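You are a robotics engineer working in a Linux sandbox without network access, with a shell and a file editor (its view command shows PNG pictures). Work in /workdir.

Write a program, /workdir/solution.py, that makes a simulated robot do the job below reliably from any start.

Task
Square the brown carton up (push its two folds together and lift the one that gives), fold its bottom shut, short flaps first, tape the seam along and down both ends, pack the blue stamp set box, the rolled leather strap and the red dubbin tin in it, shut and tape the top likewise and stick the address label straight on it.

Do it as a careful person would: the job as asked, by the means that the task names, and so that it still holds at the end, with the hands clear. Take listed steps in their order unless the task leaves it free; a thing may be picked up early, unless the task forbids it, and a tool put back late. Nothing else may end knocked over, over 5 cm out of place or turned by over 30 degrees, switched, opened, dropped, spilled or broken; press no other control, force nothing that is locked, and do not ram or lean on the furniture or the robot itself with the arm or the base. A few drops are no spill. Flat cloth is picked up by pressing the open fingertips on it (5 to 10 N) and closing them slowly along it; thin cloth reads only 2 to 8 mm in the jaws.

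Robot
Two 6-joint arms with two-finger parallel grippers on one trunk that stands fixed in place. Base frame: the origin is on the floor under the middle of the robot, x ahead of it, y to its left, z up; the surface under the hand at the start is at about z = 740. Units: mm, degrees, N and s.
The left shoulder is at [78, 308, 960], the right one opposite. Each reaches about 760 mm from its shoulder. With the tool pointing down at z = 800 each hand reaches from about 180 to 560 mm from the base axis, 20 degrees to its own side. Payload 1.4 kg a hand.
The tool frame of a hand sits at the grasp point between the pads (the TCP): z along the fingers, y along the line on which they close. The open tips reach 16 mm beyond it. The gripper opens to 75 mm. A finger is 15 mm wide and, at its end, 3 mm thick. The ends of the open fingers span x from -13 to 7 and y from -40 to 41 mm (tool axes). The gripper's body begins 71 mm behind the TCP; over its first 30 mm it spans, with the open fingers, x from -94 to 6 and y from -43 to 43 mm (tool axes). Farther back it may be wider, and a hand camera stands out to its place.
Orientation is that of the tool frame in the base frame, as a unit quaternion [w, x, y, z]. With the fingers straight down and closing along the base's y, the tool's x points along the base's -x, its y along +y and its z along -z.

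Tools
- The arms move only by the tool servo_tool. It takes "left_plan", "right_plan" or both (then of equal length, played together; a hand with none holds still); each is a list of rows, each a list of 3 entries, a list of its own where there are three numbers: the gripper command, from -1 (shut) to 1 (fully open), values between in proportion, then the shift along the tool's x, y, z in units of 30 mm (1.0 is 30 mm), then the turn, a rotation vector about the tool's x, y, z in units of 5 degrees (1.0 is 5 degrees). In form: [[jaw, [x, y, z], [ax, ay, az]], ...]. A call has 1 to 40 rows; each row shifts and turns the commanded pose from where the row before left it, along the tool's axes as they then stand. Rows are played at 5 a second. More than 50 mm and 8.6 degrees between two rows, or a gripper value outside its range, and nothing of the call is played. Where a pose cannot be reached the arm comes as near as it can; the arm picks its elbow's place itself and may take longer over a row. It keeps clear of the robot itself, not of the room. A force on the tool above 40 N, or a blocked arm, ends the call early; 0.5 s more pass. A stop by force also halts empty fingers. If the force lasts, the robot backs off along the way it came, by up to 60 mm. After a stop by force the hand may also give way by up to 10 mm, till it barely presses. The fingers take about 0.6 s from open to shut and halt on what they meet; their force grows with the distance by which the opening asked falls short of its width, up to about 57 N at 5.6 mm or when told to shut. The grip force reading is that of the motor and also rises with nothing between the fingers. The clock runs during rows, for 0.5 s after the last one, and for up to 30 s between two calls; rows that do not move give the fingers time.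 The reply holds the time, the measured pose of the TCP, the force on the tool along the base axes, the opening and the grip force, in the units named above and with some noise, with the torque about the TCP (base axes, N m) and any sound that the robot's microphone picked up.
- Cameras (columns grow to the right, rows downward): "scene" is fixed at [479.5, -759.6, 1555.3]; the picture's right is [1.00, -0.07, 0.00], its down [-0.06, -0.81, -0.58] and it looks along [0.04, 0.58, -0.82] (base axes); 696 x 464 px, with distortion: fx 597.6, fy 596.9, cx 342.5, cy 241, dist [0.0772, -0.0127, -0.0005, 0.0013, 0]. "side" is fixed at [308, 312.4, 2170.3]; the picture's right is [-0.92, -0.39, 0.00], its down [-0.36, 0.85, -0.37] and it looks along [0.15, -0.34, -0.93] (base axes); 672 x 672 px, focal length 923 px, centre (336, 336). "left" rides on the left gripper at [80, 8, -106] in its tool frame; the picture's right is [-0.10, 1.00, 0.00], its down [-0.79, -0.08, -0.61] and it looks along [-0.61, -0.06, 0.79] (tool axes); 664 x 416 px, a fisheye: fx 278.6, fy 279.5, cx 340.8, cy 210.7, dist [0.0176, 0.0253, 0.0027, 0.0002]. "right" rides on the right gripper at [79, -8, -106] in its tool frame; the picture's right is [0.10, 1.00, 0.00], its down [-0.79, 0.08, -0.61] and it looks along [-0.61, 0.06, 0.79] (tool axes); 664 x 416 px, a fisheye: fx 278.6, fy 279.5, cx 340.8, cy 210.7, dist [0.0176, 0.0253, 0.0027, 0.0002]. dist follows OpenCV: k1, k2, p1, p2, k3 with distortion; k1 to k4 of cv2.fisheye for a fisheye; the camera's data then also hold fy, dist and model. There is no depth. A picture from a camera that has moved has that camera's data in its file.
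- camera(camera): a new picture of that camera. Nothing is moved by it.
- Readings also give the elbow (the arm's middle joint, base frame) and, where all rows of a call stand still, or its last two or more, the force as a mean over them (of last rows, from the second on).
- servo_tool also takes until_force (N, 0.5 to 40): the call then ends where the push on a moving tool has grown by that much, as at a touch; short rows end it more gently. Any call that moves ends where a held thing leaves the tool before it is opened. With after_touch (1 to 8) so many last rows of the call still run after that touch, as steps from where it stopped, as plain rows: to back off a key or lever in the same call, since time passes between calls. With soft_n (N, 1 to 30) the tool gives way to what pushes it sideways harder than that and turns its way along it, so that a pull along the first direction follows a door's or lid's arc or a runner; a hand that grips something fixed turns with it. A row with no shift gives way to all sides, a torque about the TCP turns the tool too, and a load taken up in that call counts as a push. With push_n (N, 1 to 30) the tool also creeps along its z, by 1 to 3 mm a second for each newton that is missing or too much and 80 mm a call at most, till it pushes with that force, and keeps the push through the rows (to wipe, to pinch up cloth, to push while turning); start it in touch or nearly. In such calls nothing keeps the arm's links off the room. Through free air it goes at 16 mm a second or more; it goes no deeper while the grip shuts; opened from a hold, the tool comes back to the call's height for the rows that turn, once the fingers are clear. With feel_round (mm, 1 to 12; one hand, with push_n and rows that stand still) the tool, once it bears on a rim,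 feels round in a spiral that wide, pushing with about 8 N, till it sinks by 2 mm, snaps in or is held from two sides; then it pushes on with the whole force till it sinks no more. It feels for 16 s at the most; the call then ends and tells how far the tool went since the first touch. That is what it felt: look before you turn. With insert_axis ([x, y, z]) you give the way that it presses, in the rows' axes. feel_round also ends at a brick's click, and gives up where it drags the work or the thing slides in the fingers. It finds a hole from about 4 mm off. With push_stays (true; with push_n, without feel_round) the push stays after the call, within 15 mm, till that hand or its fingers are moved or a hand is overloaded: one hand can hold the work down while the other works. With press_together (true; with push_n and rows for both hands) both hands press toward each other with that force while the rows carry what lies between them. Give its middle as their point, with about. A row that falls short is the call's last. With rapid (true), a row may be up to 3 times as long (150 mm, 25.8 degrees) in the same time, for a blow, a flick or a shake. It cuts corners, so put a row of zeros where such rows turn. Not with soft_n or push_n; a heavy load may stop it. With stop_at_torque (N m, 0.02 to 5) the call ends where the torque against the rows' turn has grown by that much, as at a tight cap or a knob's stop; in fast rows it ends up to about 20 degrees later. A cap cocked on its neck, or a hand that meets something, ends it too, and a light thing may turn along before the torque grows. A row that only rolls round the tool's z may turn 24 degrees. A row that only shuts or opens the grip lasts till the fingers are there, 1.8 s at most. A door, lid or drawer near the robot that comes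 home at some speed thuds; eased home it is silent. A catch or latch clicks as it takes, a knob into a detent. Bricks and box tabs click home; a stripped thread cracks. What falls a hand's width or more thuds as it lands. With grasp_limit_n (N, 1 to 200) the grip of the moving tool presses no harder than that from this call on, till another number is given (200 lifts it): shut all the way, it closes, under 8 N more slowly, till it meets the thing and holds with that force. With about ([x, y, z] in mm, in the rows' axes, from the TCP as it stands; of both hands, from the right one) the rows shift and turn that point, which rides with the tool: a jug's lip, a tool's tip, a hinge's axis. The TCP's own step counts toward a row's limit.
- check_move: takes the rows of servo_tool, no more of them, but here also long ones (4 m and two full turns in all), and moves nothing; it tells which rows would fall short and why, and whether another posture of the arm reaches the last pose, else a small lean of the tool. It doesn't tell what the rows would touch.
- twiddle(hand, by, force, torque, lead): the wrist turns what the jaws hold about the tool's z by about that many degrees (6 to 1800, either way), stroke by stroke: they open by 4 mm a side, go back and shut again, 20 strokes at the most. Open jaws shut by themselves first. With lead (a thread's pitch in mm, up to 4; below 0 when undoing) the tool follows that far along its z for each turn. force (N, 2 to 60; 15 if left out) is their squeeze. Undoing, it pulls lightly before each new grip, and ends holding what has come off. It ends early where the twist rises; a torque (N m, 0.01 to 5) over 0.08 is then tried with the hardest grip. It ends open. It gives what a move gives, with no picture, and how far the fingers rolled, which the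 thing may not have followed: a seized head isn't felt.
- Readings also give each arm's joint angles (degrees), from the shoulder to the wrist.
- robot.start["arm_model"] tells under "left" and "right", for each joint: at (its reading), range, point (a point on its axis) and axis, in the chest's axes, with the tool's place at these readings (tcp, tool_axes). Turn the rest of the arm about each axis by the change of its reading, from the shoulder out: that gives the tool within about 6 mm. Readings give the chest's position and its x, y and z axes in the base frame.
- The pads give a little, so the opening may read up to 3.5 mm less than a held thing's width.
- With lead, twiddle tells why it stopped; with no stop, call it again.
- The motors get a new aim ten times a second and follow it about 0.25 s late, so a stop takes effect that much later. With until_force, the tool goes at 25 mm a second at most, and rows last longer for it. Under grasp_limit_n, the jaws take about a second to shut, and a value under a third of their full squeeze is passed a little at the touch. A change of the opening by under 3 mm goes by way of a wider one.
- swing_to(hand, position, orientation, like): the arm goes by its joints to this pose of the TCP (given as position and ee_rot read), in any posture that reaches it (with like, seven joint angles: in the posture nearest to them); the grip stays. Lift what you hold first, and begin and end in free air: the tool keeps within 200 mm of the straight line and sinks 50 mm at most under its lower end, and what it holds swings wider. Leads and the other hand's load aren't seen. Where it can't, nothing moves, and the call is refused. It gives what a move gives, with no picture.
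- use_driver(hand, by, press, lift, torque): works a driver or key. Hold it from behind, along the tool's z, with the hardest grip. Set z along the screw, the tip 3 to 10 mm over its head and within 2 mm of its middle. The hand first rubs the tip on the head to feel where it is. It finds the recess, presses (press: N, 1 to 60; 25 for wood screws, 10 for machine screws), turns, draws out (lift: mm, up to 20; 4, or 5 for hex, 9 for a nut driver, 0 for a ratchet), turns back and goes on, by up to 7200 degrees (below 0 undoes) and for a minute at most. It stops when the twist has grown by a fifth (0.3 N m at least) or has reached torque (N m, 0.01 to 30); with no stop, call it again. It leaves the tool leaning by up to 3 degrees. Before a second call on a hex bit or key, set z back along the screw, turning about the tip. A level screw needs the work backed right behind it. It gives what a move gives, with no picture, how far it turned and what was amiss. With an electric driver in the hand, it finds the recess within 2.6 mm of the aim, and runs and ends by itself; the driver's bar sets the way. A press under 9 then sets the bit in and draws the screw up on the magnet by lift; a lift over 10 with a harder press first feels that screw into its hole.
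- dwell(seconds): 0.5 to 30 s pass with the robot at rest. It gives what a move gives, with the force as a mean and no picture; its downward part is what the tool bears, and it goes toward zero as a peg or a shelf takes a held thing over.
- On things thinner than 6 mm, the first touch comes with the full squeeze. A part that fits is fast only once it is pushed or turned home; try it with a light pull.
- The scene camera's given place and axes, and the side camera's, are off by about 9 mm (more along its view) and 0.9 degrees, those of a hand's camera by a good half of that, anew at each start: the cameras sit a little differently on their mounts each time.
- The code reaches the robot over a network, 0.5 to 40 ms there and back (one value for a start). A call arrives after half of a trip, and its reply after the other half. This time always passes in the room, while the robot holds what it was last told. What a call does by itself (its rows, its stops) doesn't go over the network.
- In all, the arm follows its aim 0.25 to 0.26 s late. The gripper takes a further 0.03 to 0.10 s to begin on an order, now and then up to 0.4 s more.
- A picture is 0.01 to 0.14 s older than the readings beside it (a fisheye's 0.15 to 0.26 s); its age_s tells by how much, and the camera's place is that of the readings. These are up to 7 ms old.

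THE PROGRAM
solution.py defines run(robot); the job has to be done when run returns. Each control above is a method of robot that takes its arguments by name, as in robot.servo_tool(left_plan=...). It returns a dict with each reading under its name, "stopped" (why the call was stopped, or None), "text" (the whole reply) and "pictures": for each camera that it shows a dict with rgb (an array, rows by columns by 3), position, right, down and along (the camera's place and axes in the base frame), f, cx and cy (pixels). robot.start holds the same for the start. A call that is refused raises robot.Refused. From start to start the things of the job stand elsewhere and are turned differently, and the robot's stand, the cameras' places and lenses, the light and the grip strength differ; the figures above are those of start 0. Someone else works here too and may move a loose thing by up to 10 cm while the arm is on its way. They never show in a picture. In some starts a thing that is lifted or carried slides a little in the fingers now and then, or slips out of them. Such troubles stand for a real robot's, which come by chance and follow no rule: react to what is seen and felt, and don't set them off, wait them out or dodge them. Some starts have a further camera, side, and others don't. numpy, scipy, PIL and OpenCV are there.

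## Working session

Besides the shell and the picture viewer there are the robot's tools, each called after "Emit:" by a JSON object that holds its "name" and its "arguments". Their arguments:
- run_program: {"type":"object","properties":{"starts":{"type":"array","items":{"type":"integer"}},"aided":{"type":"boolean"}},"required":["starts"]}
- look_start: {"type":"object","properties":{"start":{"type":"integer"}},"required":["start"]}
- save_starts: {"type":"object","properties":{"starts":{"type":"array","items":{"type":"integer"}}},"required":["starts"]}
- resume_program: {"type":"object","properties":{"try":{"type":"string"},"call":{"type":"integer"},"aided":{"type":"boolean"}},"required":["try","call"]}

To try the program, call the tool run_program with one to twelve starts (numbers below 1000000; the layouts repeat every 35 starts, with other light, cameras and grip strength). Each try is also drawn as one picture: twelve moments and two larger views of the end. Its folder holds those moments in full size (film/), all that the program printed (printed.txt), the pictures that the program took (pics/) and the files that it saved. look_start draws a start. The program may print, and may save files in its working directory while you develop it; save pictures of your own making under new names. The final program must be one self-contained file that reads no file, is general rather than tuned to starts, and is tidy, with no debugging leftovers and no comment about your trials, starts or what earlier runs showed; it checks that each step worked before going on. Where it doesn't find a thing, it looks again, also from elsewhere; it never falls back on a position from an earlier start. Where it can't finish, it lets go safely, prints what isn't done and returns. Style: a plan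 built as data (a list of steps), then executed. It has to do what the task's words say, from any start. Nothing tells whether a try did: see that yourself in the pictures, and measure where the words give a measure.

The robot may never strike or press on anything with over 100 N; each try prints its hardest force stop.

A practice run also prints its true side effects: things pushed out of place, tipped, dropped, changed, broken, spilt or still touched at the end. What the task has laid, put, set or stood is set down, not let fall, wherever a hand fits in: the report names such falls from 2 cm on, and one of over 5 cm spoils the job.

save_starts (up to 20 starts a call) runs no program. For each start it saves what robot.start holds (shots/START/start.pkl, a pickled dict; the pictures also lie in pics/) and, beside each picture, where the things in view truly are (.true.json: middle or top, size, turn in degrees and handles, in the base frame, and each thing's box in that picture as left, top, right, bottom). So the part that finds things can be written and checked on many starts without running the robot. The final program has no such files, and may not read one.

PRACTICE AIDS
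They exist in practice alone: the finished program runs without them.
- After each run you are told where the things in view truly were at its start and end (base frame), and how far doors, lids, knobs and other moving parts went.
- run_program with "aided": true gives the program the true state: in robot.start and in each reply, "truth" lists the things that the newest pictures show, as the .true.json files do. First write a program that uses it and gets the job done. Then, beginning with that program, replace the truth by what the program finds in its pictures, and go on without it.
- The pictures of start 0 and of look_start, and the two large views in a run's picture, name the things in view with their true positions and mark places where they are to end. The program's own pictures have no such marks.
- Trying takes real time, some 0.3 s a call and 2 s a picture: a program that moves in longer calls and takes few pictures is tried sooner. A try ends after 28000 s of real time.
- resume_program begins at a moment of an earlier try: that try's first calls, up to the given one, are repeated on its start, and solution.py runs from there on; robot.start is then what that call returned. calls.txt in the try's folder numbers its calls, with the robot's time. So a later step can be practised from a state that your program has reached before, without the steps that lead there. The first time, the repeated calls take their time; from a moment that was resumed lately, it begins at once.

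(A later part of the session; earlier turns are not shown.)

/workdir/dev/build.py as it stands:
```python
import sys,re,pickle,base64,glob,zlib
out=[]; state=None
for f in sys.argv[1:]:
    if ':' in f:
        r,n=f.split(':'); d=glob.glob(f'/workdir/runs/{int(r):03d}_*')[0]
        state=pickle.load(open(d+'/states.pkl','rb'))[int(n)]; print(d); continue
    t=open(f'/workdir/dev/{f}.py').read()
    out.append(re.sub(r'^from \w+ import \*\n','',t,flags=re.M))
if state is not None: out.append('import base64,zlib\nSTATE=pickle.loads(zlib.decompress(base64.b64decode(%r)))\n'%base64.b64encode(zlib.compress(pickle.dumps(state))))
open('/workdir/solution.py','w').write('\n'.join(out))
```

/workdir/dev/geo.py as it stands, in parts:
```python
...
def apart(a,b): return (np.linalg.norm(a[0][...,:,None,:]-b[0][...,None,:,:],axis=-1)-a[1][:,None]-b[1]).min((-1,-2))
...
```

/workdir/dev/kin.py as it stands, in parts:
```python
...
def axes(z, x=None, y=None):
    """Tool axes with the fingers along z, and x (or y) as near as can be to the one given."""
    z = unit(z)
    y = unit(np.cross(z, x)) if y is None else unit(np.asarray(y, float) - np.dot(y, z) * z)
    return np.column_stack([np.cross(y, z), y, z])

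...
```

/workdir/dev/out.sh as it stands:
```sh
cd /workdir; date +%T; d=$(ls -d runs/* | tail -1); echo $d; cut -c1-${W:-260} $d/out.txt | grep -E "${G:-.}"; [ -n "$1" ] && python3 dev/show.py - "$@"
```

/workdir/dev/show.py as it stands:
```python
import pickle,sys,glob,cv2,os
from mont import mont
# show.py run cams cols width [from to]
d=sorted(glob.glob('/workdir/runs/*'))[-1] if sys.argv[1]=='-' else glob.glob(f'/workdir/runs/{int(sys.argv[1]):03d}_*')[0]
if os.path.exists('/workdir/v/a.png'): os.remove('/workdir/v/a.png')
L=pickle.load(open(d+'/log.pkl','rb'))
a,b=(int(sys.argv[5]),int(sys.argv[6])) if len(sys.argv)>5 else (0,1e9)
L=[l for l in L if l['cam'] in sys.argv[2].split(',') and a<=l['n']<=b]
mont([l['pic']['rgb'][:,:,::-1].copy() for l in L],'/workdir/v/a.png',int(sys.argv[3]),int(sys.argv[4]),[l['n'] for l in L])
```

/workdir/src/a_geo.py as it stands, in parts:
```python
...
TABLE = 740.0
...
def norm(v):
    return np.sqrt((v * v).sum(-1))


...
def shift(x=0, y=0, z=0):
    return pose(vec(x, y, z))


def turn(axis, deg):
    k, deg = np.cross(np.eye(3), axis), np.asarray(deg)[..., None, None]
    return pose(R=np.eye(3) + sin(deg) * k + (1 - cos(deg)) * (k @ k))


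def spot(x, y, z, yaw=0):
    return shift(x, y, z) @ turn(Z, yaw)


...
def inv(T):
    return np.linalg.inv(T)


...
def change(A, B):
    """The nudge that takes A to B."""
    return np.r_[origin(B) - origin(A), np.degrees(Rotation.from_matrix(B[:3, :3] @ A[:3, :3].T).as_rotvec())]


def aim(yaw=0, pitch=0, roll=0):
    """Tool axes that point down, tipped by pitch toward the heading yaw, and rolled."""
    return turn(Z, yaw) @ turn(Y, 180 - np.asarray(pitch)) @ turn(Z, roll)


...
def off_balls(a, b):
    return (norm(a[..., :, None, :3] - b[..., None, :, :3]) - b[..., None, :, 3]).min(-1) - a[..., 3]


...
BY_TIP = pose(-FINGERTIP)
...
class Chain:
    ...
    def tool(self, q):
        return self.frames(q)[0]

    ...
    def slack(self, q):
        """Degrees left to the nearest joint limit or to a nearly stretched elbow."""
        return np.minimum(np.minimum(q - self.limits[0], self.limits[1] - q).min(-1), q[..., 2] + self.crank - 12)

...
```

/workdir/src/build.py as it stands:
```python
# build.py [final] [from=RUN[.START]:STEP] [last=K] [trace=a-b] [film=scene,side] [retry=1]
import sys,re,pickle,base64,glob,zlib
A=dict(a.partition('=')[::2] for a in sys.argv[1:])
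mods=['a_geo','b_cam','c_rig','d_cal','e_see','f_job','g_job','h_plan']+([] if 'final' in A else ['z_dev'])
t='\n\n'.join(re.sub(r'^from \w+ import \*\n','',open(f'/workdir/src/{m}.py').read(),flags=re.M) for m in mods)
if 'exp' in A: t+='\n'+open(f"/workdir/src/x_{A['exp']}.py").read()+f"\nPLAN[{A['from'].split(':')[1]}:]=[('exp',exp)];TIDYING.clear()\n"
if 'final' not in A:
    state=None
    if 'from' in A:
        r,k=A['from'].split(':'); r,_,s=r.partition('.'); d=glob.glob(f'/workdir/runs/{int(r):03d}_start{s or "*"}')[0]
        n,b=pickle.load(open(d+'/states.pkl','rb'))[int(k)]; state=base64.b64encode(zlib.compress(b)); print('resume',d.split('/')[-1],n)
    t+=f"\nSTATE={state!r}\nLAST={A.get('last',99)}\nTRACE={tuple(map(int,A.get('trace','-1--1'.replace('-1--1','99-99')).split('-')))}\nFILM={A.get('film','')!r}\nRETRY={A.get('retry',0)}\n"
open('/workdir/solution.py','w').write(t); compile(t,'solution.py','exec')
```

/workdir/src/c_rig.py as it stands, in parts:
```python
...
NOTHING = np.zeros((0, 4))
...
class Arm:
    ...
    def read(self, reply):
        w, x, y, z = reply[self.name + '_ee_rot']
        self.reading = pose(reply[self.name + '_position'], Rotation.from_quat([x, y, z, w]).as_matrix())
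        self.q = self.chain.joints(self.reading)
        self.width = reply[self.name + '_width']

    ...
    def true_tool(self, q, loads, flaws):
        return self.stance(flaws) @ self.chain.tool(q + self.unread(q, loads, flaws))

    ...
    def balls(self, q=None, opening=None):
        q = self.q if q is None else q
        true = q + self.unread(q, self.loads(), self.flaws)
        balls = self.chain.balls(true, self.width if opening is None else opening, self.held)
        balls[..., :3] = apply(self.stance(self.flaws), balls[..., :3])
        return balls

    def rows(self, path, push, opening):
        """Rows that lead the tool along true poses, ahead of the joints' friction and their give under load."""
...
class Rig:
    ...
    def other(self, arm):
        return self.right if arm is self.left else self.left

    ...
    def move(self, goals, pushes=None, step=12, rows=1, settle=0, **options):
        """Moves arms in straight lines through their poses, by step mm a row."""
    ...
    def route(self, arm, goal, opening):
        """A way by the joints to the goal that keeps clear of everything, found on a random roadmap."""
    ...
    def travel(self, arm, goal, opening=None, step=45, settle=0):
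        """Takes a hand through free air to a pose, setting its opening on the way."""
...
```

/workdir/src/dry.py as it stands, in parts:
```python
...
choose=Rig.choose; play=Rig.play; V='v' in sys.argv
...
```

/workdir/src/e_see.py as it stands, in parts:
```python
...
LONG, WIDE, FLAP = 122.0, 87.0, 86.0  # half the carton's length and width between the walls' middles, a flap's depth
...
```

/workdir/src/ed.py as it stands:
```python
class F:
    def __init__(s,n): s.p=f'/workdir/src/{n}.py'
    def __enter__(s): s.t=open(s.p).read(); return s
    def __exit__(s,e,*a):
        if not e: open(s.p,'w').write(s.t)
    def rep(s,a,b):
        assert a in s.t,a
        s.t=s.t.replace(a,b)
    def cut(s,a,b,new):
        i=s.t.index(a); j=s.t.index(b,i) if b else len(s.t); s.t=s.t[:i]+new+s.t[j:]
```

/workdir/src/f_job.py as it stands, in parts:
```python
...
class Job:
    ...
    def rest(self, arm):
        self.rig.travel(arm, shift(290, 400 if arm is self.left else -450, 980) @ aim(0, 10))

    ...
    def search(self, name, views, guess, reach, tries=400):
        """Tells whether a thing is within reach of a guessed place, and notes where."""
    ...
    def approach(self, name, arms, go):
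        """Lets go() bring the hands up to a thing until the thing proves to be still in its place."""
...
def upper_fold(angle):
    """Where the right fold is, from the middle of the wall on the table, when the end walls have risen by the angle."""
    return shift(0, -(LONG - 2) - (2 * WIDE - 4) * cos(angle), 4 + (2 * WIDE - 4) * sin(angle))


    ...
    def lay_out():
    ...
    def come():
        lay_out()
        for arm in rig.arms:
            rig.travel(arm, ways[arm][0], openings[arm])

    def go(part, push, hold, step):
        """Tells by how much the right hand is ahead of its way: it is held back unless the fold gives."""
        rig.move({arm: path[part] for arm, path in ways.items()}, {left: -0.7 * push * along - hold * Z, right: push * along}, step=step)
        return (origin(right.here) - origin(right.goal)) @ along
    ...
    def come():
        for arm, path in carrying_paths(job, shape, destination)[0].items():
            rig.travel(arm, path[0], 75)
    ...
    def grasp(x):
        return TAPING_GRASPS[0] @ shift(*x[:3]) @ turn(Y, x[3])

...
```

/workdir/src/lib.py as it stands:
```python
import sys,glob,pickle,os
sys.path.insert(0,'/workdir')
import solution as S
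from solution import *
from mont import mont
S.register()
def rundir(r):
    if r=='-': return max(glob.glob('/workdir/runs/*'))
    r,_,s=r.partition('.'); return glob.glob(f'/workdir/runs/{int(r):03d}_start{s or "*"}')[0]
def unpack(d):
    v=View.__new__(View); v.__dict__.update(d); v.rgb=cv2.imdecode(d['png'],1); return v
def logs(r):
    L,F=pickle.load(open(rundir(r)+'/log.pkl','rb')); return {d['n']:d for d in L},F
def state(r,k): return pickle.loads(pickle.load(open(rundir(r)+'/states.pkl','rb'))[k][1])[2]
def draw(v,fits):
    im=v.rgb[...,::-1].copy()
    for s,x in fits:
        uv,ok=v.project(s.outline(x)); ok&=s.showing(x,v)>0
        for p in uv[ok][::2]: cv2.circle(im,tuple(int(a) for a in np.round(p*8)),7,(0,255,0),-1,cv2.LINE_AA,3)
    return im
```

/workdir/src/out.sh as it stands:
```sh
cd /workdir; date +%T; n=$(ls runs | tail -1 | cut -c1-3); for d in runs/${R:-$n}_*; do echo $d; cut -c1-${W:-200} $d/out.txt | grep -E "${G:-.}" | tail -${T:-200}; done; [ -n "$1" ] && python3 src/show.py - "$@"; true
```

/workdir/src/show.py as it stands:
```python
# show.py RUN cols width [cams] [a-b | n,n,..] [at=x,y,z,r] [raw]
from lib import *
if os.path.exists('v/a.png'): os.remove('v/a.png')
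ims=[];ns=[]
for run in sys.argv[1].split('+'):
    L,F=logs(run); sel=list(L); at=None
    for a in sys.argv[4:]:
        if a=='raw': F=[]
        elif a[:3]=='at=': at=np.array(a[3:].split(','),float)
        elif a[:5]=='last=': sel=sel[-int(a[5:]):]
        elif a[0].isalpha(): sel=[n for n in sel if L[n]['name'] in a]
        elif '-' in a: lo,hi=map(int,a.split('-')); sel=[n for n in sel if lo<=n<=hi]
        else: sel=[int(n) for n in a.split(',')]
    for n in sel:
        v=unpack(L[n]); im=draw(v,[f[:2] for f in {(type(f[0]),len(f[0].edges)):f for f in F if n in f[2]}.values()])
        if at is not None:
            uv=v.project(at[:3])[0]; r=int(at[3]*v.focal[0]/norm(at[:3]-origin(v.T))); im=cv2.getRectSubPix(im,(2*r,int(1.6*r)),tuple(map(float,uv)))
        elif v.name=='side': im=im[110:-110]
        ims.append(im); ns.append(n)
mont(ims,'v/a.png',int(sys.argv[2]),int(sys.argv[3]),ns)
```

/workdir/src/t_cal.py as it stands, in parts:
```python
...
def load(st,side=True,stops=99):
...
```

Emit:
{"name": "resume_program", "arguments": {"try": "052_start2", "call": 134}}

```text
start 2: the program ran to its end; ended at 266 s after 56 calls; force stops 0; side effects: none; picture: runs/054_start2/film.png
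truly, at the start (base frame, mm): brown carton middle [387.0, -133.0, 742.0], turned -70.0 degrees; blue stamp set box middle [369.0, 128.0, 762.0], turned -89.0 degrees; brown carton inside top [345.0, -148.0, 828.0], turned -70.0 degrees; rolled leather strap middle [280.0, 169.0, 760.0], turned -89.0 degrees; red dubbin tin middle [282.0, 83.0, 764.0], turned -89.0 degrees; address label middle [488.0, 91.0, 815.0], turned -84.0 degrees; brown carton left bottom flap middle [290.0, -130.0, 749.0], turned to 0.0 degrees (shut 90.0, open 0.0); brown carton front bottom flap middle [298.0, -165.0, 742.0], turned to 0.0 degrees (shut 90.0, open 0.0); brown carton left wall middle [375.0, -100.0, 749.0], turned to 2.0 degrees (shut 90.0, open 0.0); brown carton back bottom flap middle [356.0, -324.0, 752.0], turned to 0.0 degrees (shut 90.0, open 0.0); brown carton left top flap middle [459.0, -69.0, 749.0], turned to 0.0 degrees (shut 90.0, open 0.0); brown carton back wall middle [444.0, -292.0, 752.0], turned to 178.0 degrees (shut 90.0, open 0.0); brown carton front top flap middle [475.0, -101.0, 742.0], turned to 0.0 degrees (shut 90.0, open 0.0); brown carton right bottom flap middle [372.0, -356.0, 745.0], turned to -0.0 degrees (shut 90.0, open 0.0); brown carton right wall middle [456.0, -326.0, 745.0], turned to 2.0 degrees (shut 90.0, open 0.0); brown carton back top flap middle [533.0, -261.0, 752.0], turned to 0.0 degrees (shut 90.0, open 0.0)
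truly, at the end (base frame, mm): brown carton middle [444.0, -326.0, 876.0], turned -40.0 degrees; blue stamp set box middle [369.0, 128.0, 762.0], turned -89.0 degrees; brown carton inside top [500.0, -260.0, 921.0], turned -40.0 degrees; rolled leather strap middle [280.0, 169.0, 760.0], turned -89.0 degrees; red dubbin tin middle [282.0, 83.0, 764.0], turned -89.0 degrees; address label middle [488.0, 91.0, 815.0], turned -84.0 degrees; brown carton left bottom flap middle [410.0, -183.0, 966.0], turned to -1.5 degrees (shut 90.0, open 0.0); brown carton front bottom flap middle [444.0, -326.0, 970.0], turned to 0.1 degrees (shut 90.0, open 0.0); brown carton back bottom flap middle [563.0, -200.0, 970.0], turned to 0.0 degrees (shut 90.0, open 0.0); brown carton left wall middle [411.0, -184.0, 876.0], turned to 86.9 degrees (shut 90.0, open 0.0); brown carton back wall middle [563.0, -200.0, 876.0], turned to 93.1 degrees (shut 90.0, open 0.0); brown carton right bottom flap middle [597.0, -343.0, 966.0], turned to -1.3 degrees (shut 90.0, open 0.0); brown carton left top flap middle [411.0, -184.0, 787.0], turned to 0.1 degrees (shut 90.0, open 0.0); brown carton right wall middle [597.0, -342.0, 876.0], turned to 86.9 degrees (shut 90.0, open 0.0); brown carton front top flap middle [445.0, -326.0, 783.0], turned to 1.0 degrees (shut 90.0, open 0.0); brown carton back top flap middle [563.0, -200.0, 783.0], turned to 1.0 degrees (shut 90.0, open 0.0)
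truly, parts that move: brown carton left bottom flap turns from 90 (shut) to 0 (open) degrees: 0 at the start, -1.9 to 0 on the way, -1.5 at the end; brown carton front bottom flap turns from 90 (shut) to 0 (open) degrees: 0 at the start, 0 to 0.1 on the way, 0.1 at the end; brown carton left wall turns from 90 (shut) to 0 (open) degrees: 2 at the start, 2 to 135 on the way, 86.9 at the end; brown carton back bottom flap turns from 90 (shut) to 0 (open) degrees: 0 at the start, 0 to 0 on the way, 0 at the end; brown carton left top flap turns from 90 (shut) to 0 (open) degrees: 0 at the start, 0 to 0.1 on the way, 0.1 at the end; brown carton back wall turns from 90 (shut) to 0 (open) degrees: 178 at the start, 45 to 178 on the way, 93.1 at the end; brown carton front top flap turns from 90 (shut) to 0 (open) degrees: 0 at the start, 0 to 1 on the way, 1 at the end; brown carton right bottom flap turns from 90 (shut) to 0 (open) degrees: -0 at the start, -2 to -0 on the way, -1.3 at the end
```

```bash
cd /workdir && W=700 G="^    |Could" sh src/out.sh | head -7
```

```text
23:39:26
runs/054_start2
Could not fold the bottom shut: the right hand has no room to work.
    160 left hand  row 1 (row 1: the arm would meet the other arm; short by 31.0 mm and 6.0 degrees) [69.8, 21.6, 0.0, 65.4, 56.9, 115.8, 85.7] left hand would fall short: row 1, 2 (row 1: the arm would meet the other arm; short by 35.0 mm and 7.0 degrees; no clear posture reaches the last pose from here; it does with the tool turned by [-9.0, -10.0, -7.0] degrees about the base axes)
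Could not fold the bottom shut: the move was stopped: left hand out of reach, approached as far as the arm can.
    166 left hand  row 1 (row 1: the arm would meet the other arm; short by 9.0 mm and 1.0 degrees) [74.7, 22.1, 0.0, 56.4, 71.4, 120.0, 88.8] left hand would fall short: row 1, 2 (row 1: the arm would meet the other arm; short by 48.0 mm and 8.0 degrees; no clear posture reaches the last pose from here; it does with the tool turned by [-11.0, -4.0, -9.0] degrees about the base axes)
Could not fold the bottom shut: the move was stopped: left hand out of reach, approached as far as the arm can.
```

```bash
cd /workdir && cat > src/x_self.py <<'E'
def exp(job):
    import re
    rig,left,right=job.rig,job.left,job.right; R=np.random.default_rng(3); out=[]
    job.rest(left)
    for mover,still in ((left,right),(right,left)):
      sg=1 if still is left else -1
      for P in ((430,230,1020,-20,0,50),(330,190,1080,-20,35,-80),(480,150,1100,-30,70,0),(300,130,1060,-60,30,0)):
        rig.travel(still,shift(P[0],sg*P[1],P[2]+30)@aim(sg*P[3],P[4]+8,sg*P[5]))
        n=0
        while n<25:
            q=mover.q+R.normal(size=6)*[15,25,25,35,35,50]; q[0]=sg*R.uniform(40,100)
            Q=np.linspace(mover.q,q,41)[1:]; g=off_balls(mover.chain.balls(Q,75,NOTHING),still.chain.balls(still.q,75,NOTHING)).min(-1)
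            if mover.chain.slack(q)<5 or g.min()>5: continue
            k=np.argmax(g<5); k0=np.argmax(g<110)
            Q=np.r_[np.linspace(mover.q,Q[k0],11)[1:],np.linspace(Q[k0],Q[k],31)[1:]]; T=mover.command; rows=[]
            for U in mover.chain.tool(Q): d=change(np.eye(4),inv(T)@U); rows.append([1,list(d[:3]/30),list(d[3:]/5)]); T=U
            n+=1
            try: t=rig.robot.check_move(**{mover.name+'_plan':rows})['text']
            except Exception as e: t=str(e)
            out.append((mover.name,Q,still.q,t))
      job.rest(still)
    pickle.dump(out,open('self.pkl','wb'))
E
python3 src/build.py from=52.2:1 exp=self
```

```text
resume 052_start2 49
```

Emit:
{"name": "resume_program", "arguments": {"try": "052_start2", "call": 49}}

```text
start 2: the program ran to its end; ended at 83 s after 6 calls; force stops 0; side effects: none; picture: runs/055_start2/film.png
truly, at the start (base frame, mm): brown carton middle [387.0, -133.0, 742.0], turned -70.0 degrees; blue stamp set box middle [369.0, 128.0, 762.0], turned -89.0 degrees; brown carton inside top [345.0, -148.0, 828.0], turned -70.0 degrees; rolled leather strap middle [280.0, 169.0, 760.0], turned -89.0 degrees; red dubbin tin middle [282.0, 83.0, 764.0], turned -89.0 degrees; address label middle [488.0, 91.0, 815.0], turned -84.0 degrees; brown carton left bottom flap middle [290.0, -130.0, 749.0], turned to 0.0 degrees (shut 90.0, open 0.0); brown carton front bottom flap middle [298.0, -165.0, 742.0], turned to 0.0 degrees (shut 90.0, open 0.0); brown carton left wall middle [375.0, -100.0, 749.0], turned to 2.0 degrees (shut 90.0, open 0.0); brown carton back bottom flap middle [356.0, -324.0, 752.0], turned to 0.0 degrees (shut 90.0, open 0.0); brown carton left top flap middle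 [459.0, -69.0, 749.0], turned to 0.0 degrees (shut 90.0, open 0.0); brown carton back wall middle [444.0, -292.0, 752.0], turned to 178.0 degrees (shut 90.0, open 0.0); brown carton front top flap middle [475.0, -101.0, 742.0], turned to 0.0 degrees (shut 90.0, open 0.0); brown carton right bottom flap middle [372.0, -356.0, 745.0], turned to -0.0 degrees (shut 90.0, open 0.0); brown carton right wall middle [456.0, -326.0, 745.0], turned to 2.0 degrees (shut 90.0, open 0.0); brown carton back top flap middle [533.0, -261.0, 752.0], turned to 0.0 degrees (shut 90.0, open 0.0)
truly, at the end (base frame, mm): brown carton middle [387.0, -133.0, 742.0], turned -70.0 degrees; blue stamp set box middle [369.0, 128.0, 762.0], turned -89.0 degrees; brown carton inside top [345.0, -148.0, 828.0], turned -70.0 degrees; rolled leather strap middle [280.0, 169.0, 760.0], turned -89.0 degrees; red dubbin tin middle [282.0, 83.0, 764.0], turned -89.0 degrees; address label middle [488.0, 91.0, 815.0], turned -84.0 degrees; red tape gun middle [424.0, -507.0, 769.0], turned -4.0 degrees; brown carton right bottom flap middle [372.0, -356.0, 745.0], turned to -0.0 degrees (shut 90.0, open 0.0); brown carton back bottom flap middle [356.0, -324.0, 752.0], turned to 0.0 degrees (shut 90.0, open 0.0); brown carton right wall middle [456.0, -326.0, 745.0], turned to 2.0 degrees (shut 90.0, open 0.0); brown carton back wall middle [444.0, -292.0, 752.0], turned to 178.0 degrees (shut 90.0, open 0.0); brown carton right top flap middle [541.0, -295.0, 745.0], turned to -0.0 degrees (shut 90.0, open 0.0); brown carton back top flap middle [533.0, -261.0, 752.0], turned to 0.0 degrees (shut 90.0, open 0.0); brown carton front bottom flap middle [298.0, -165.0, 742.0], turned to 0.0 degrees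 (shut 90.0, open 0.0); prize tray middle [323.0, 127.0, 746.0], turned -89.0 degrees; brown carton left bottom flap middle [290.0, -130.0, 749.0], turned to 0.0 degrees (shut 90.0, open 0.0)
truly, parts that move: brown carton left bottom flap turns from 90 (shut) to 0 (open) degrees: 0 at the start, 0 to 0 on the way, 0 at the end; brown carton front bottom flap turns from 90 (shut) to 0 (open) degrees: 0 at the start, 0 to 0 on the way, 0 at the end; brown carton left wall turns from 90 (shut) to 0 (open) degrees: 2 at the start, 2 to 2 on the way, 2 at the end; brown carton back bottom flap turns from 90 (shut) to 0 (open) degrees: 0 at the start, 0 to 0 on the way, 0 at the end; brown carton left top flap turns from 90 (shut) to 0 (open) degrees: 0 at the start, 0 to 0 on the way, 0 at the end; brown carton back wall turns from 90 (shut) to 0 (open) degrees: 178 at the start, 178 to 178 on the way, 178 at the end; brown carton front top flap turns from 90 (shut) to 0 (open) degrees: 0 at the start, 0 to 0 on the way, 0 at the end; brown carton right bottom flap turns from 90 (shut) to 0 (open) degrees: -0 at the start, -0 to -0 on the way, -0 at the end
```

```bash
cd /workdir && sh src/out.sh | tail -3; cat > src/t1.py <<'E'
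from lib import *
import re,collections
j=state('52.2',1); O=pickle.load(open(rundir('-')+'/self.pkl','rb')); res=[]; why=collections.Counter()
for name,Q,qs,t in O:
    m=getattr(j,name); s=j.rig.other(m); f=re.search(r'\(row (\d+): ([^;]*)',t); why[f and f[2]]+=1
    if f and 'other arm' in f[2]:
        k=int(f[1])-1; A=m.chain.balls(Q[k],75,NOTHING); B=s.chain.balls(qs,75,NOTHING)
        D=norm(A[:,None,:3]-B[:,:3])-A[:,None,3]-B[:,3]; res.append((round(D.min()),*map(int,np.unravel_index(D.argmin(),D.shape))))
print(why); res.sort(); print(np.percentile([r[0] for r in res],[0,10,50,75,90,100])); print(res[-30:])
L,F=logs('52.2'); A=j.left.chain.balls(L[183]['posture'][0],75,NOTHING); B=j.right.chain.balls(L[184]['posture'][0],75,NOTHING)
D=norm(A[:,None,:3]-B[:,:3])-A[:,None,3]-B[:,3]; print(D.min(),np.unravel_index(D.argmin(),D.shape))
E
python3 src/t1.py
```

```text
23:41:09
runs/055_start2
FAIL 50 Failed('the right hand cannot reach') ['exp:1837', 'travel:509', 'route:474', 'require:23']Traceback (most recent call last):
  File "/workdir/src/t1.py", line 3, in <module>
    j=state('52.2',1); O=pickle.load(open(rundir('-')+'/self.pkl','rb')); res=[]; why=collections.Counter()
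                                     ~~~~^^^^^^^^^^^^^^^^^^^^^^^^^^^^^^
FileNotFoundError: [Errno 2] No such file or directory: '/workdir/runs/055_start2/self.pkl'
```

```bash
cd /workdir && python3 - <<'E'
t=open('src/x_self.py').read()
t=t.replace("((430,230,1020,-20,0,50),(330,190,1080,-20,35,-80),(480,150,1100,-30,70,0),(300,130,1060,-60,30,0))","((20,20,-20,78,-10,-50),(26,-18,11,69,-21,86),(30,10,0,20,10,0),(40,-25,25,50,30,20))")
t=t.replace("shift(P[0],sg*P[1],P[2]+30)@aim(sg*P[3],P[4]+8,sg*P[5])","still.chain.tool(np.array(P)*[-sg,1,1,1,-sg,-sg])")
open('src/x_self.py','w').write(t)
E
python3 src/build.py from=52.2:1 exp=self
```

```text
resume 052_start2 49
```

Emit:
{"name": "resume_program", "arguments": {"try": "052_start2", "call": 49}}

```text
start 2: the program ran to its end; ended at 135 s after 212 calls; force stops 0; side effects: none; picture: runs/056_start2/film.png
truly, at the start (base frame, mm): brown carton middle [387.0, -133.0, 742.0], turned -70.0 degrees; blue stamp set box middle [369.0, 128.0, 762.0], turned -89.0 degrees; brown carton inside top [345.0, -148.0, 828.0], turned -70.0 degrees; rolled leather strap middle [280.0, 169.0, 760.0], turned -89.0 degrees; red dubbin tin middle [282.0, 83.0, 764.0], turned -89.0 degrees; address label middle [488.0, 91.0, 815.0], turned -84.0 degrees; brown carton left bottom flap middle [290.0, -130.0, 749.0], turned to 0.0 degrees (shut 90.0, open 0.0); brown carton front bottom flap middle [298.0, -165.0, 742.0], turned to 0.0 degrees (shut 90.0, open 0.0); brown carton left wall middle [375.0, -100.0, 749.0], turned to 2.0 degrees (shut 90.0, open 0.0); brown carton back bottom flap middle [356.0, -324.0, 752.0], turned to 0.0 degrees (shut 90.0, open 0.0); brown carton left top flap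 middle [459.0, -69.0, 749.0], turned to 0.0 degrees (shut 90.0, open 0.0); brown carton back wall middle [444.0, -292.0, 752.0], turned to 178.0 degrees (shut 90.0, open 0.0); brown carton front top flap middle [475.0, -101.0, 742.0], turned to 0.0 degrees (shut 90.0, open 0.0); brown carton right bottom flap middle [372.0, -356.0, 745.0], turned to -0.0 degrees (shut 90.0, open 0.0); brown carton right wall middle [456.0, -326.0, 745.0], turned to 2.0 degrees (shut 90.0, open 0.0); brown carton back top flap middle [533.0, -261.0, 752.0], turned to 0.0 degrees (shut 90.0, open 0.0)
truly, at the end (base frame, mm): brown carton middle [387.0, -133.0, 742.0], turned -70.0 degrees; blue stamp set box middle [369.0, 128.0, 762.0], turned -89.0 degrees; brown carton inside top [345.0, -148.0, 828.0], turned -70.0 degrees; rolled leather strap middle [280.0, 169.0, 760.0], turned -89.0 degrees; red dubbin tin middle [282.0, 83.0, 764.0], turned -89.0 degrees; address label middle [488.0, 91.0, 815.0], turned -84.0 degrees; brown carton right bottom flap middle [372.0, -356.0, 745.0], turned to -0.0 degrees (shut 90.0, open 0.0); red tape gun middle [424.0, -507.0, 769.0], turned -4.0 degrees; brown carton back bottom flap middle [356.0, -324.0, 752.0], turned to 0.0 degrees (shut 90.0, open 0.0); brown carton right wall middle [456.0, -326.0, 745.0], turned to 2.0 degrees (shut 90.0, open 0.0); brown carton back wall middle [444.0, -292.0, 752.0], turned to 178.0 degrees (shut 90.0, open 0.0); prize tray middle [323.0, 127.0, 746.0], turned -89.0 degrees; brown carton front bottom flap middle [298.0, -165.0, 742.0], turned to 0.0 degrees (shut 90.0, open 0.0); brown carton right top flap middle [541.0, -295.0, 745.0], turned to -0.0 degrees (shut 90.0, open 0.0); brown carton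 back top flap middle [533.0, -261.0, 752.0], turned to 0.0 degrees (shut 90.0, open 0.0); brown carton left bottom flap middle [290.0, -130.0, 749.0], turned to 0.0 degrees (shut 90.0, open 0.0)
truly, parts that move: brown carton left bottom flap turns from 90 (shut) to 0 (open) degrees: 0 at the start, 0 to 0 on the way, 0 at the end; brown carton front bottom flap turns from 90 (shut) to 0 (open) degrees: 0 at the start, 0 to 0 on the way, 0 at the end; brown carton left wall turns from 90 (shut) to 0 (open) degrees: 2 at the start, 2 to 2 on the way, 2 at the end; brown carton back bottom flap turns from 90 (shut) to 0 (open) degrees: 0 at the start, 0 to 0 on the way, 0 at the end; brown carton left top flap turns from 90 (shut) to 0 (open) degrees: 0 at the start, 0 to 0 on the way, 0 at the end; brown carton back wall turns from 90 (shut) to 0 (open) degrees: 178 at the start, 178 to 178 on the way, 178 at the end; brown carton front top flap turns from 90 (shut) to 0 (open) degrees: 0 at the start, 0 to 0 on the way, 0 at the end; brown carton right bottom flap turns from 90 (shut) to 0 (open) degrees: -0 at the start, -0 to -0 on the way, -0 at the end
```

```bash
cd /workdir && sh src/out.sh | tail -1; python3 src/t1.py
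```

```text
DONE 1 exp call 261 t=135
Counter({None: 149, 'the arm would meet the other arm': 50, "the arm would meet the robot's body": 1})
[-11.   -2.1   8.5  15.   30.3  43. ]
[(7, 18, 1), (7, 28, 3), (7, 28, 13), (7, 29, 2), (8, 9, 18), (9, 12, 29), (9, 29, 3), (10, 7, 28), (11, 28, 1), (11, 29, 13), (12, 3, 23), (12, 18, 12), (13, 13, 25), (13, 13, 28), (13, 29, 1), (14, 29, 21), (15, 1, 28), (15, 8, 0), (15, 29, 1), (17, 13, 24), (18, 19, 8), (23, 6, 26), (28, 29, 0), (30, 29, 6), (30, 29, 21), (33, 12, 28), (37, 29, 7), (41, 28, 5), (41, 28, 7), (43, 12, 6)]
43.99603281646249 (np.int64(9), np.int64(24))
```

```bash
cd /workdir/src
python3 - <<'E'
from ed import F
with F('a_geo') as f:
    f.rep("the hand and the forearm.","the hand and the arm.")
    f.rep("arm = np.concatenate([at[..., 2:3, :] * (1 - t) + at[..., 3:4, :] * t, at[..., 4:5, :]], -2)","shoulder, elbow, knuckle, wrist = (at[..., k:k + 1, :] for k in range(1, 5))\n        arm = np.concatenate([shoulder + (elbow - shoulder) * t[3:5], elbow + (knuckle - elbow) * t, wrist], -2)")
    f.rep("[40, 32, 30, 30, 32, 40, 42.0]","[36, 36, 44, 36, 32, 30, 32, 40, 42.0]")
with F('c_rig') as f:
    f.rep(".min(-1) - 12 if other.size",".min(-1) - 28 if other.size")
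    f.rep("""        end_gaps = np.minimum(self.gaps(arm, ends, opening), 22) - 3

        def free(q):""","""
        def gaps(q):
            return np.min([self.gaps(arm, q, width) for width in {arm.opening, opening}], 0)

        def free(q):""")
    f.rep("(self.gaps(arm, q, opening) > np.minimum","(gaps(q) > np.minimum")
    f.rep("        nodes, shut = ends, []","        nodes, shut, end_gaps = ends, [], np.minimum(gaps(ends), 22) - 3")
    f.rep("""        way = arm.true_tool(self.route(arm, goal, max(arm.width, opening or 0)),""","""        opening = arm.opening if opening is None else opening
        way = arm.true_tool(self.route(arm, goal, opening),""")
    f.rep("        arm.opening = arm.opening if opening is None else opening\n","        arm.opening = opening\n")
with F('f_job') as f:
    f.rep("    The right jaws are ajar: one fingertip pushes the fold, the other is ready above the upper wall.","    If the carton is already ajar, so are the right jaws: one fingertip pushes the fold, the other is over the upper wall.")
    f.cut("    axes = {left: turn(X, -35","    angle, share, gap","""    axes = {left: turn(X, -35 - lean) @ aim(0, pitch, roll), right: turn(X, 22 + lean) @ aim(0, pitch, roll)}
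    cost = (np.abs(lean) + pitch + np.abs(roll)) / 4
""")
    f.rep("    ways, openings = {}, {left: 0}\n","    ways, openings = {}, {}\n")
    f.cut("        tips = {left:","    def come():\n        lay_out()",'''        ajar = 10 / np.maximum(axes[right][:, 2, 1], 0.2) * (shear < 75)
        tips = {left: (shift(0, LONG + gap, 5 + lift + 4 * (angle > 65)), 3, 0 * ajar),
                right: (shift(0, -gap, height + lift) @ upper_fold(np.maximum(angle, 90 - shear) if shear < 75 else angle),
                        np.where(ajar, ajar / 2, -3), ajar)}
        for arm, (way, edge, opening) in tips.items():
            paths = spot(x, y, TABLE, yaw) @ way @ (axes[arm] @ shift(y=edge) @ BY_TIP)[:, None]
            best = rig.choose(arm, paths, cost + 20 * (opening > 45), opening=opening.min(), touching=4, ignore=[name], other=NOTHING)
            ways[arm], openings[arm] = paths[best], opening[best]

''')
    f.cut('        """Tells by how much the right hand',"    job.approach(name, rig.arms, come)",'''        """Tells by how much the hands are too far apart: they are held back unless the fold gives."""
        rig.move({arm: path[part] for arm, path in ways.items()}, {left: -0.7 * push * along - hold * Z, right: push * along}, step=step)
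        return (change(left.goal, left.here) - change(right.goal, right.here))[:3] @ along
''')
    f.rep("leads = [go(","apart = [go(")
    f.rep("if leads[1] > 25 or leads[-1] < leads[1] - 20:","if min(apart) < -25 or apart[-1] > apart[1] + 12:")
with F('h_plan') as f:
    f.rep("job.places[name]) @ job.grasp[arm]))\n","job.places[name]) @ job.grasp[arm]))\n    job.rest(arm)\n")
with F('z_dev') as f:
    f.cut("                    h = key.split()[0]","            return r\n","                    print('   ', s.n, key[:10], r[key])\n")
E
cd ..; python3 src/build.py last=5 retry=1 trace=1-1 && python3 src/dry.py 3 12 | cut -c1-200
```

```text
3 ok 692 s cpu 13 7:room(2, 'r', 1205)
12 ok 682 s cpu 14 1:room(6, 'r', 1121)
```

Emit:
{"name": "run_program", "arguments": {"starts": [3,12], "aided": true}}

```text
start 3: the program ran to its end; ended at 796 s after 616 calls; force stops 0; side effects: none; picture: runs/057_start3/film.png
truly, at the start (base frame, mm): brown carton middle [524.0, -115.0, 742.0], turned -85.0 degrees; blue stamp set box middle [529.0, 175.0, 762.0], turned -90.0 degrees; brown carton inside top [479.0, -118.0, 828.0], turned -85.0 degrees; rolled leather strap middle [441.0, 218.0, 760.0], turned -90.0 degrees; red dubbin tin middle [441.0, 132.0, 764.0], turned -90.0 degrees; address label middle [645.0, 162.0, 815.0], turned -94.0 degrees; brown carton left bottom flap middle [431.0, -87.0, 749.0], turned to 0.0 degrees (shut 90.0, open 0.0); brown carton front bottom flap middle [430.0, -122.0, 742.0], turned to 0.0 degrees (shut 90.0, open 0.0); brown carton back bottom flap middle [444.0, -291.0, 752.0], turned to 0.0 degrees (shut 90.0, open 0.0); brown carton left wall middle [521.0, -80.0, 749.0], turned to 2.0 degrees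 (shut 90.0, open 0.0); brown carton back wall middle [537.0, -284.0, 752.0], turned to 178.0 degrees (shut 90.0, open 0.0); brown carton left top flap middle [611.0, -73.0, 749.0], turned to 0.0 degrees (shut 90.0, open 0.0); brown carton front top flap middle [617.0, -107.0, 742.0], turned to 0.0 degrees (shut 90.0, open 0.0); brown carton back top flap middle [631.0, -277.0, 752.0], turned to 0.0 degrees (shut 90.0, open 0.0); prize tray middle [483.0, 175.0, 746.0], turned -90.0 degrees
truly, at the end (base frame, mm): brown carton middle [440.0, -109.0, 742.0], turned -85.0 degrees; blue stamp set box middle [529.0, 175.0, 762.0], turned -90.0 degrees; brown carton inside top [396.0, -113.0, 828.0], turned -85.0 degrees; rolled leather strap middle [441.0, 218.0, 760.0], turned -90.0 degrees; red dubbin tin middle [441.0, 132.0, 764.0], turned -90.0 degrees; address label middle [645.0, 162.0, 815.0], turned -94.0 degrees; brown carton back bottom flap middle [361.0, -286.0, 752.0], turned to 0.1 degrees (shut 90.0, open 0.0); brown carton back wall middle [455.0, -278.0, 752.0], turned to 178.0 degrees (shut 90.0, open 0.0); red tape gun middle [562.0, -531.0, 769.0], turned -16.0 degrees; prize tray middle [483.0, 175.0, 746.0], turned -90.0 degrees; brown carton back top flap middle [548.0, -270.0, 752.0], turned to 0.1 degrees (shut 90.0, open 0.0); brown carton front bottom flap middle [347.0, -117.0, 742.0], turned to 0.1 degrees (shut 90.0, open 0.0); brown carton left bottom flap middle [348.0, -82.0, 749.0], turned to 0.0 degrees (shut 90.0, open 0.0)
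truly, parts that move: brown carton left bottom flap turns from 90 (shut) to 0 (open) degrees: 0 at the start, 0 to 0 on the way, 0 at the end; brown carton front bottom flap turns from 90 (shut) to 0 (open) degrees: 0 at the start, 0 to 0.1 on the way, 0.1 at the end; brown carton back bottom flap turns from 90 (shut) to 0 (open) degrees: 0 at the start, 0 to 0.1 on the way, 0.1 at the end; brown carton left wall turns from 90 (shut) to 0 (open) degrees: 2 at the start, 2 to 96 on the way, 2 at the end; brown carton back wall turns from 90 (shut) to 0 (open) degrees: 178 at the start, 84 to 178 on the way, 178 at the end; brown carton left top flap turns from 90 (shut) to 0 (open) degrees: 0 at the start, -0.1 to 3 on the way, 0 at the end; brown carton front top flap turns from 90 (shut) to 0 (open) degrees: 0 at the start, 0 to 0.5 on the way, 0.1 at the end; brown carton back top flap turns from 90 (shut) to 0 (open) degrees: 0 at the start, 0 to 0.1 on the way, 0.1 at the end

start 12: the program ran to its end; ended at 421 s after 296 calls; force stops 0; side effects: none; picture: runs/057_start12/film.png
truly, at the start (base frame, mm): brown carton middle [434.0, -118.0, 742.0], turned -106.0 degrees; blue stamp set box middle [415.0, 169.0, 762.0], turned -93.0 degrees; brown carton inside top [391.0, -106.0, 828.0], turned -106.0 degrees; rolled leather strap middle [330.0, 217.0, 760.0], turned -93.0 degrees; red dubbin tin middle [325.0, 131.0, 764.0], turned -93.0 degrees; address label middle [559.0, 151.0, 815.0], turned -128.0 degrees; brown carton left bottom flap middle [357.0, -60.0, 749.0], turned to 0.0 degrees (shut 90.0, open 0.0); brown carton front bottom flap middle [344.0, -92.0, 742.0], turned to 0.0 degrees (shut 90.0, open 0.0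); brown carton back bottom flap middle [298.0, -256.0, 752.0], turned to 0.0 degrees (shut 90.0, open 0.0); brown carton left wall middle [444.0, -84.0, 749.0], turned to 2.0 degrees (shut 90.0, open 0.0); brown carton back wall middle [389.0, -281.0, 752.0], turned to 178.0 degrees (shut 90.0, open 0.0); brown carton left top flap middle [530.0, -108.0, 749.0], turned to 0.0 degrees (shut 90.0, open 0.0); brown carton front top flap middle [525.0, -143.0, 742.0], turned to 0.0 degrees (shut 90.0, open 0.0); prize tray middle [370.0, 172.0, 746.0], turned -93.0 degrees; brown carton back top flap middle [479.0, -306.0, 752.0], turned to 0.0 degrees (shut 90.0, open 0.0); label feeder middle [580.0, 135.0, 777.0], turned -128.0 degrees
truly, at the end (base frame, mm): brown carton middle [400.0, -296.0, 876.0], turned -57.0 degrees; blue stamp set box middle [415.0, 169.0, 762.0], turned -93.0 degrees; brown carton inside top [472.0, -248.0, 921.0], turned -57.0 degrees; rolled leather strap middle [330.0, 217.0, 760.0], turned -93.0 degrees; red dubbin tin middle [325.0, 131.0, 764.0], turned -93.0 degrees; address label middle [559.0, 151.0, 815.0], turned -128.0 degrees; brown carton front bottom flap middle [436.0, -272.0, 927.0], turned to 90.2 degrees (shut 90.0, open 0.0); brown carton left wall middle [407.0, -149.0, 876.0], turned to 87.7 degrees (shut 90.0, open 0.0); brown carton left bottom flap middle [430.0, -186.0, 923.0], turned to 90.0 degrees (shut 90.0, open 0.0); brown carton right bottom flap middle [519.0, -316.0, 923.0], turned to 90.0 degrees (shut 90.0, open 0.0); brown carton back bottom flap middle [512.0, -229.0, 927.0], turned to 90.2 degrees (shut 90.0, open 0.0); brown carton right wall middle [541.0, -352.0, 876.0], turned to 87.7 degrees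 (shut 90.0, open 0.0); brown carton left top flap middle [407.0, -149.0, 787.0], turned to 0.0 degrees (shut 90.0, open 0.0); brown carton back wall middle [549.0, -206.0, 876.0], turned to 92.3 degrees (shut 90.0, open 0.0); brown carton front top flap middle [401.0, -295.0, 783.0], turned to 1.1 degrees (shut 90.0, open 0.0); brown carton right top flap middle [541.0, -353.0, 787.0], turned to -0.0 degrees (shut 90.0, open 0.0)
truly, parts that move: brown carton left bottom flap turns from 90 (shut) to 0 (open) degrees: 0 at the start, 0 to 95.5 on the way, 90 at the end; brown carton front bottom flap turns from 90 (shut) to 0 (open) degrees: 0 at the start, 0 to 90.3 on the way, 90.2 at the end; brown carton back bottom flap turns from 90 (shut) to 0 (open) degrees: 0 at the start, 0 to 90.3 on the way, 90.2 at the end; brown carton left wall turns from 90 (shut) to 0 (open) degrees: 2 at the start, 2 to 135 on the way, 87.7 at the end; brown carton back wall turns from 90 (shut) to 0 (open) degrees: 178 at the start, 45 to 178 on the way, 92.3 at the end; brown carton left top flap turns from 90 (shut) to 0 (open) degrees: 0 at the start, 0 to 0 on the way, 0 at the end; brown carton front top flap turns from 90 (shut) to 0 (open) degrees: 0 at the start, -0.8 to 2.9 on the way, 1.1 at the end; brown carton back top flap turns from 90 (shut) to 0 (open) degrees: 0 at the start, -0.7 to 4.6 on the way, 0.5 at the end
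```

```bash
cd /workdir && G="NO|Could|FAIL|bare|heard|DONE 5| go |feel|see.* carton" W=120 T=30 sh src/out.sh
```

```text
23:57:11
runs/057_start12
  see 96 flat carton 440,-111,-16 ev 54,63 
    103 go l e2,2,1,0,0,1 F0,2,1 w0/38 r e-2,2,-1,1,1,-1 F0,-2,-2 w0/36
    104 go l e1,2,-2,2,0,2 F4,12,10 w0/38 r e-4,0,-3,0,2,-1 F-8,-19,3 w0/37
    105 go l e1,2,-2,1,0,2 F5,13,9 w0/38 r e-4,0,-1,0,1,-1 F-7,-22,-1 w0/36
    106 go l e2,2,-2,1,0,2 F-1,6,5 w0/38 r e-4,1,0,1,1,0 F-3,-8,0 w0/36
    107 go l e2,3,-2,1,0,2 F0,7,5 w0/38 r e9,-24,10,-6,-3,-3 F-4,-17,4 w0/36
    108 go l e1,3,-1,1,0,2 F1,2,2 w0/39 r e-6,5,-2,1,1,1 F-14,-2,20 w0/36
    109 go l e1,3,0,1,0,0 F-1,0,-1 w0/39 r e3,1,4,0,-1,1 F0,-1,-2 w0/36
  see 116 flat carton 441,-108,-17 ev 60,61 
    123 go l e-2,2,1,0,1,2 F-2,3,0 w0/39 r e-1,2,0,1,0,-1 F-1,-3,0 w0/36
    124 go l e-2,3,-1,1,1,2 F6,12,6 w0/38 r e-1,0,-1,0,0,-1 F-6,-21,1 w0/36
    125 go l e-2,3,-1,1,1,2 F6,14,7 w0/38 r e0,0,1,0,0,-1 F-7,-21,1 w0/36
    126 go l e-1,4,-1,1,1,2 F-2,7,0 w0/39 r e0,3,2,1,0,0 F-1,-6,-1 w0/36
    127 go l e0,5,-1,2,1,2 F2,6,2 w0/38 r e7,6,6,1,-2,1 F-1,-6,2 w0/36
    128 go l e0,6,-1,2,1,2 F1,4,1 w0/39 r e5,7,4,2,-2,1 F-1,-2,0 w0/36
    129 go l e0,10,-2,1,1,4 F3,8,-1 w0/39 r e0,-16,0,-5,0,-2 F-5,-8,2 w0/36
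    130 feel_down r e3,-16,3,-5,-1,-1 F-4,-9,6 w0/36
    131 feel_down r e7,-16,7,-5,-2,-1 F-4,-9,13 w0/36
    132 feel_down r e5,-13,3,-5,-1,-1 F-2,-6,1 w0/36
  see 145 carton 439,-182,-3,-1,0,0,1,1 ev 79  | 434,-181,742 y-93 t0
  see 167 carton 440,-182,-3,-1,0,0,0,1 ev 81  | 434,-181,742 y-93 t0
  see 174 carton 440,-181,-3,1,3,3,-6,1 ev 66  | 434,-181,742 y-93 t0
  see 191 carton 466,-245,26,0,1,0,0,2 ev 15 64  | 384,-282,876 y-63 t90
  see 199 carton 467,-245,26,0,0,-1,0,1 ev 71  | 384,-282,876 y-63 t90
  see 206 carton 469,-243,26,-3,1,-2,1,2 ev 63  | 387,-283,876 y-63 t90
  see 236 carton 477,-249,31,0,21,90,90,90 ev 50  | 396,-288,876 y-58 t90 babf=21 batf=2 lw=87
  see 250 carton 476,-247,31,1,91,91,90,92 ev 67  | 395,-288,876 y-58 t90 ftf=2 lw=87
    279 heard snap
  see 295 carton 479,-253,32,1,90,90,91,91 ev 65  | 400,-296,876 y-57 t90 lw=87
DONE 5 tape the bottom call 296 t=421
runs/057_start3
    522 go l e0,-1,4,-1,1,1 F-1,6,15 w0/36 r e-2,5,-1,1,1,-2 F3,-2,-1 w0/39
    523 go l e1,-16,4,-3,-1,1 F1,4,9 w0/37 r e-25,71,7,18,6,-2 F0,0,-1 w0/40
    524 go l e2,-17,5,-3,-1,1 F-1,3,8 w0/36 r e-32,78,10,20,8,-3 F2,-1,-2 w0/39
    525 go l e3,-14,4,-3,0,1 F-1,0,8 w0/36 r e-17,37,3,9,4,-2 F1,-1,-1 w0/40
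    526 go l e3,-14,4,-3,0,1 F1,-2,8 w0/36 r e-10,29,3,7,2,-1 F0,0,-1 w0/39
    527 go l e3,-13,4,-3,0,2 F1,-3,9 w0/37 r e-4,11,2,2,0,0 F0,0,0 w0/39
    528 go l e0,4,-6,1,0,0 F0,1,-2 w0/36 r e1,6,3,1,-1,1 F0,-1,-1 w0/39
  see 535 carton 444,-186,5,88,2,-2,-28,7 ev 56  | 440,-102,742 y-85 t0
Could not square the carton up: the right hand has no room to work.
  see 548 carton 444,-187,5,88,0,-1,-32,11 ev 60  | 440,-102,742 y-85 t0
  see 555 carton 445,-183,5,87,0,1,-31,9 ev 57  | 440,-102,742 y-85 t0
    562 go l e2,-2,4,0,0,1 F-3,6,14 w0/39 r e-1,2,0,0,1,0 F3,-1,-1 w0/33
    563 go l e5,-15,4,-2,-2,0 F0,4,10 w0/40 r e-14,43,1,10,3,0 F3,-10,0 w0/33
    564 go l e5,-16,4,-3,-2,0 F-1,4,9 w0/39 r e-32,75,7,19,7,-1 F0,-1,-1 w0/33
    565 go l e7,-14,5,-3,-2,1 F1,-2,10 w0/39 r e-15,34,2,9,4,-1 F3,-2,0 w0/33
    566 go l e7,-13,5,-3,-2,1 F1,-2,10 w0/39 r e-10,27,3,7,2,0 F1,-2,-1 w0/33
    567 go l e7,-12,4,-3,-2,1 F1,-4,8 w0/40 r e-4,11,3,2,0,1 F0,1,1 w0/34
    568 go l e3,4,-6,2,-1,0 F-1,0,0 w0/40 r e2,5,3,0,-1,1 F0,1,-1 w0/33
  see 575 carton 447,-189,5,88,1,0,-31,9 ev 55  | 444,-105,742 y-85 t0
  see 582 carton 447,-190,4,88,1,0,-32,8 ev 55  | 444,-105,742 y-85 t0
    589 go l e0,-1,3,0,1,1 F-1,8,16 w0/39 r e-2,3,0,1,1,-1 F3,-1,0 w0/40
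    590 go l e2,-16,4,-3,0,1 F-1,4,10 w0/39 r e-15,47,1,12,3,0 F2,-8,2 w0/40
    591 go l e2,-16,4,-3,0,1 F-1,4,9 w0/39 r e-30,74,4,19,6,-1 F1,0,-2 w0/39
    592 go l e3,-13,4,-3,0,1 F0,-3,7 w0/39 r e-14,32,0,8,3,-1 F1,-1,-1 w0/39
    593 go l e4,-13,4,-3,0,1 F-1,-2,9 w0/40 r e-9,28,1,7,2,0 F0,0,-1 w0/39
    594 go l e3,-12,4,-3,0,1 F1,-4,10 w0/39 r e-3,12,3,2,0,0 F0,0,2 w0/39
    595 go l e0,4,-6,2,0,0 F0,0,-1 w0/39 r e1,6,4,1,-1,1 F1,0,-1 w0/39
  see 602 carton 444,-192,5,88,1,2,-30,5 ev 61  | 440,-109,742 y-85 t0
Could not square the carton up: the right hand has no room to work.
FAIL 611 Failed('gave up') ['require:23']
```

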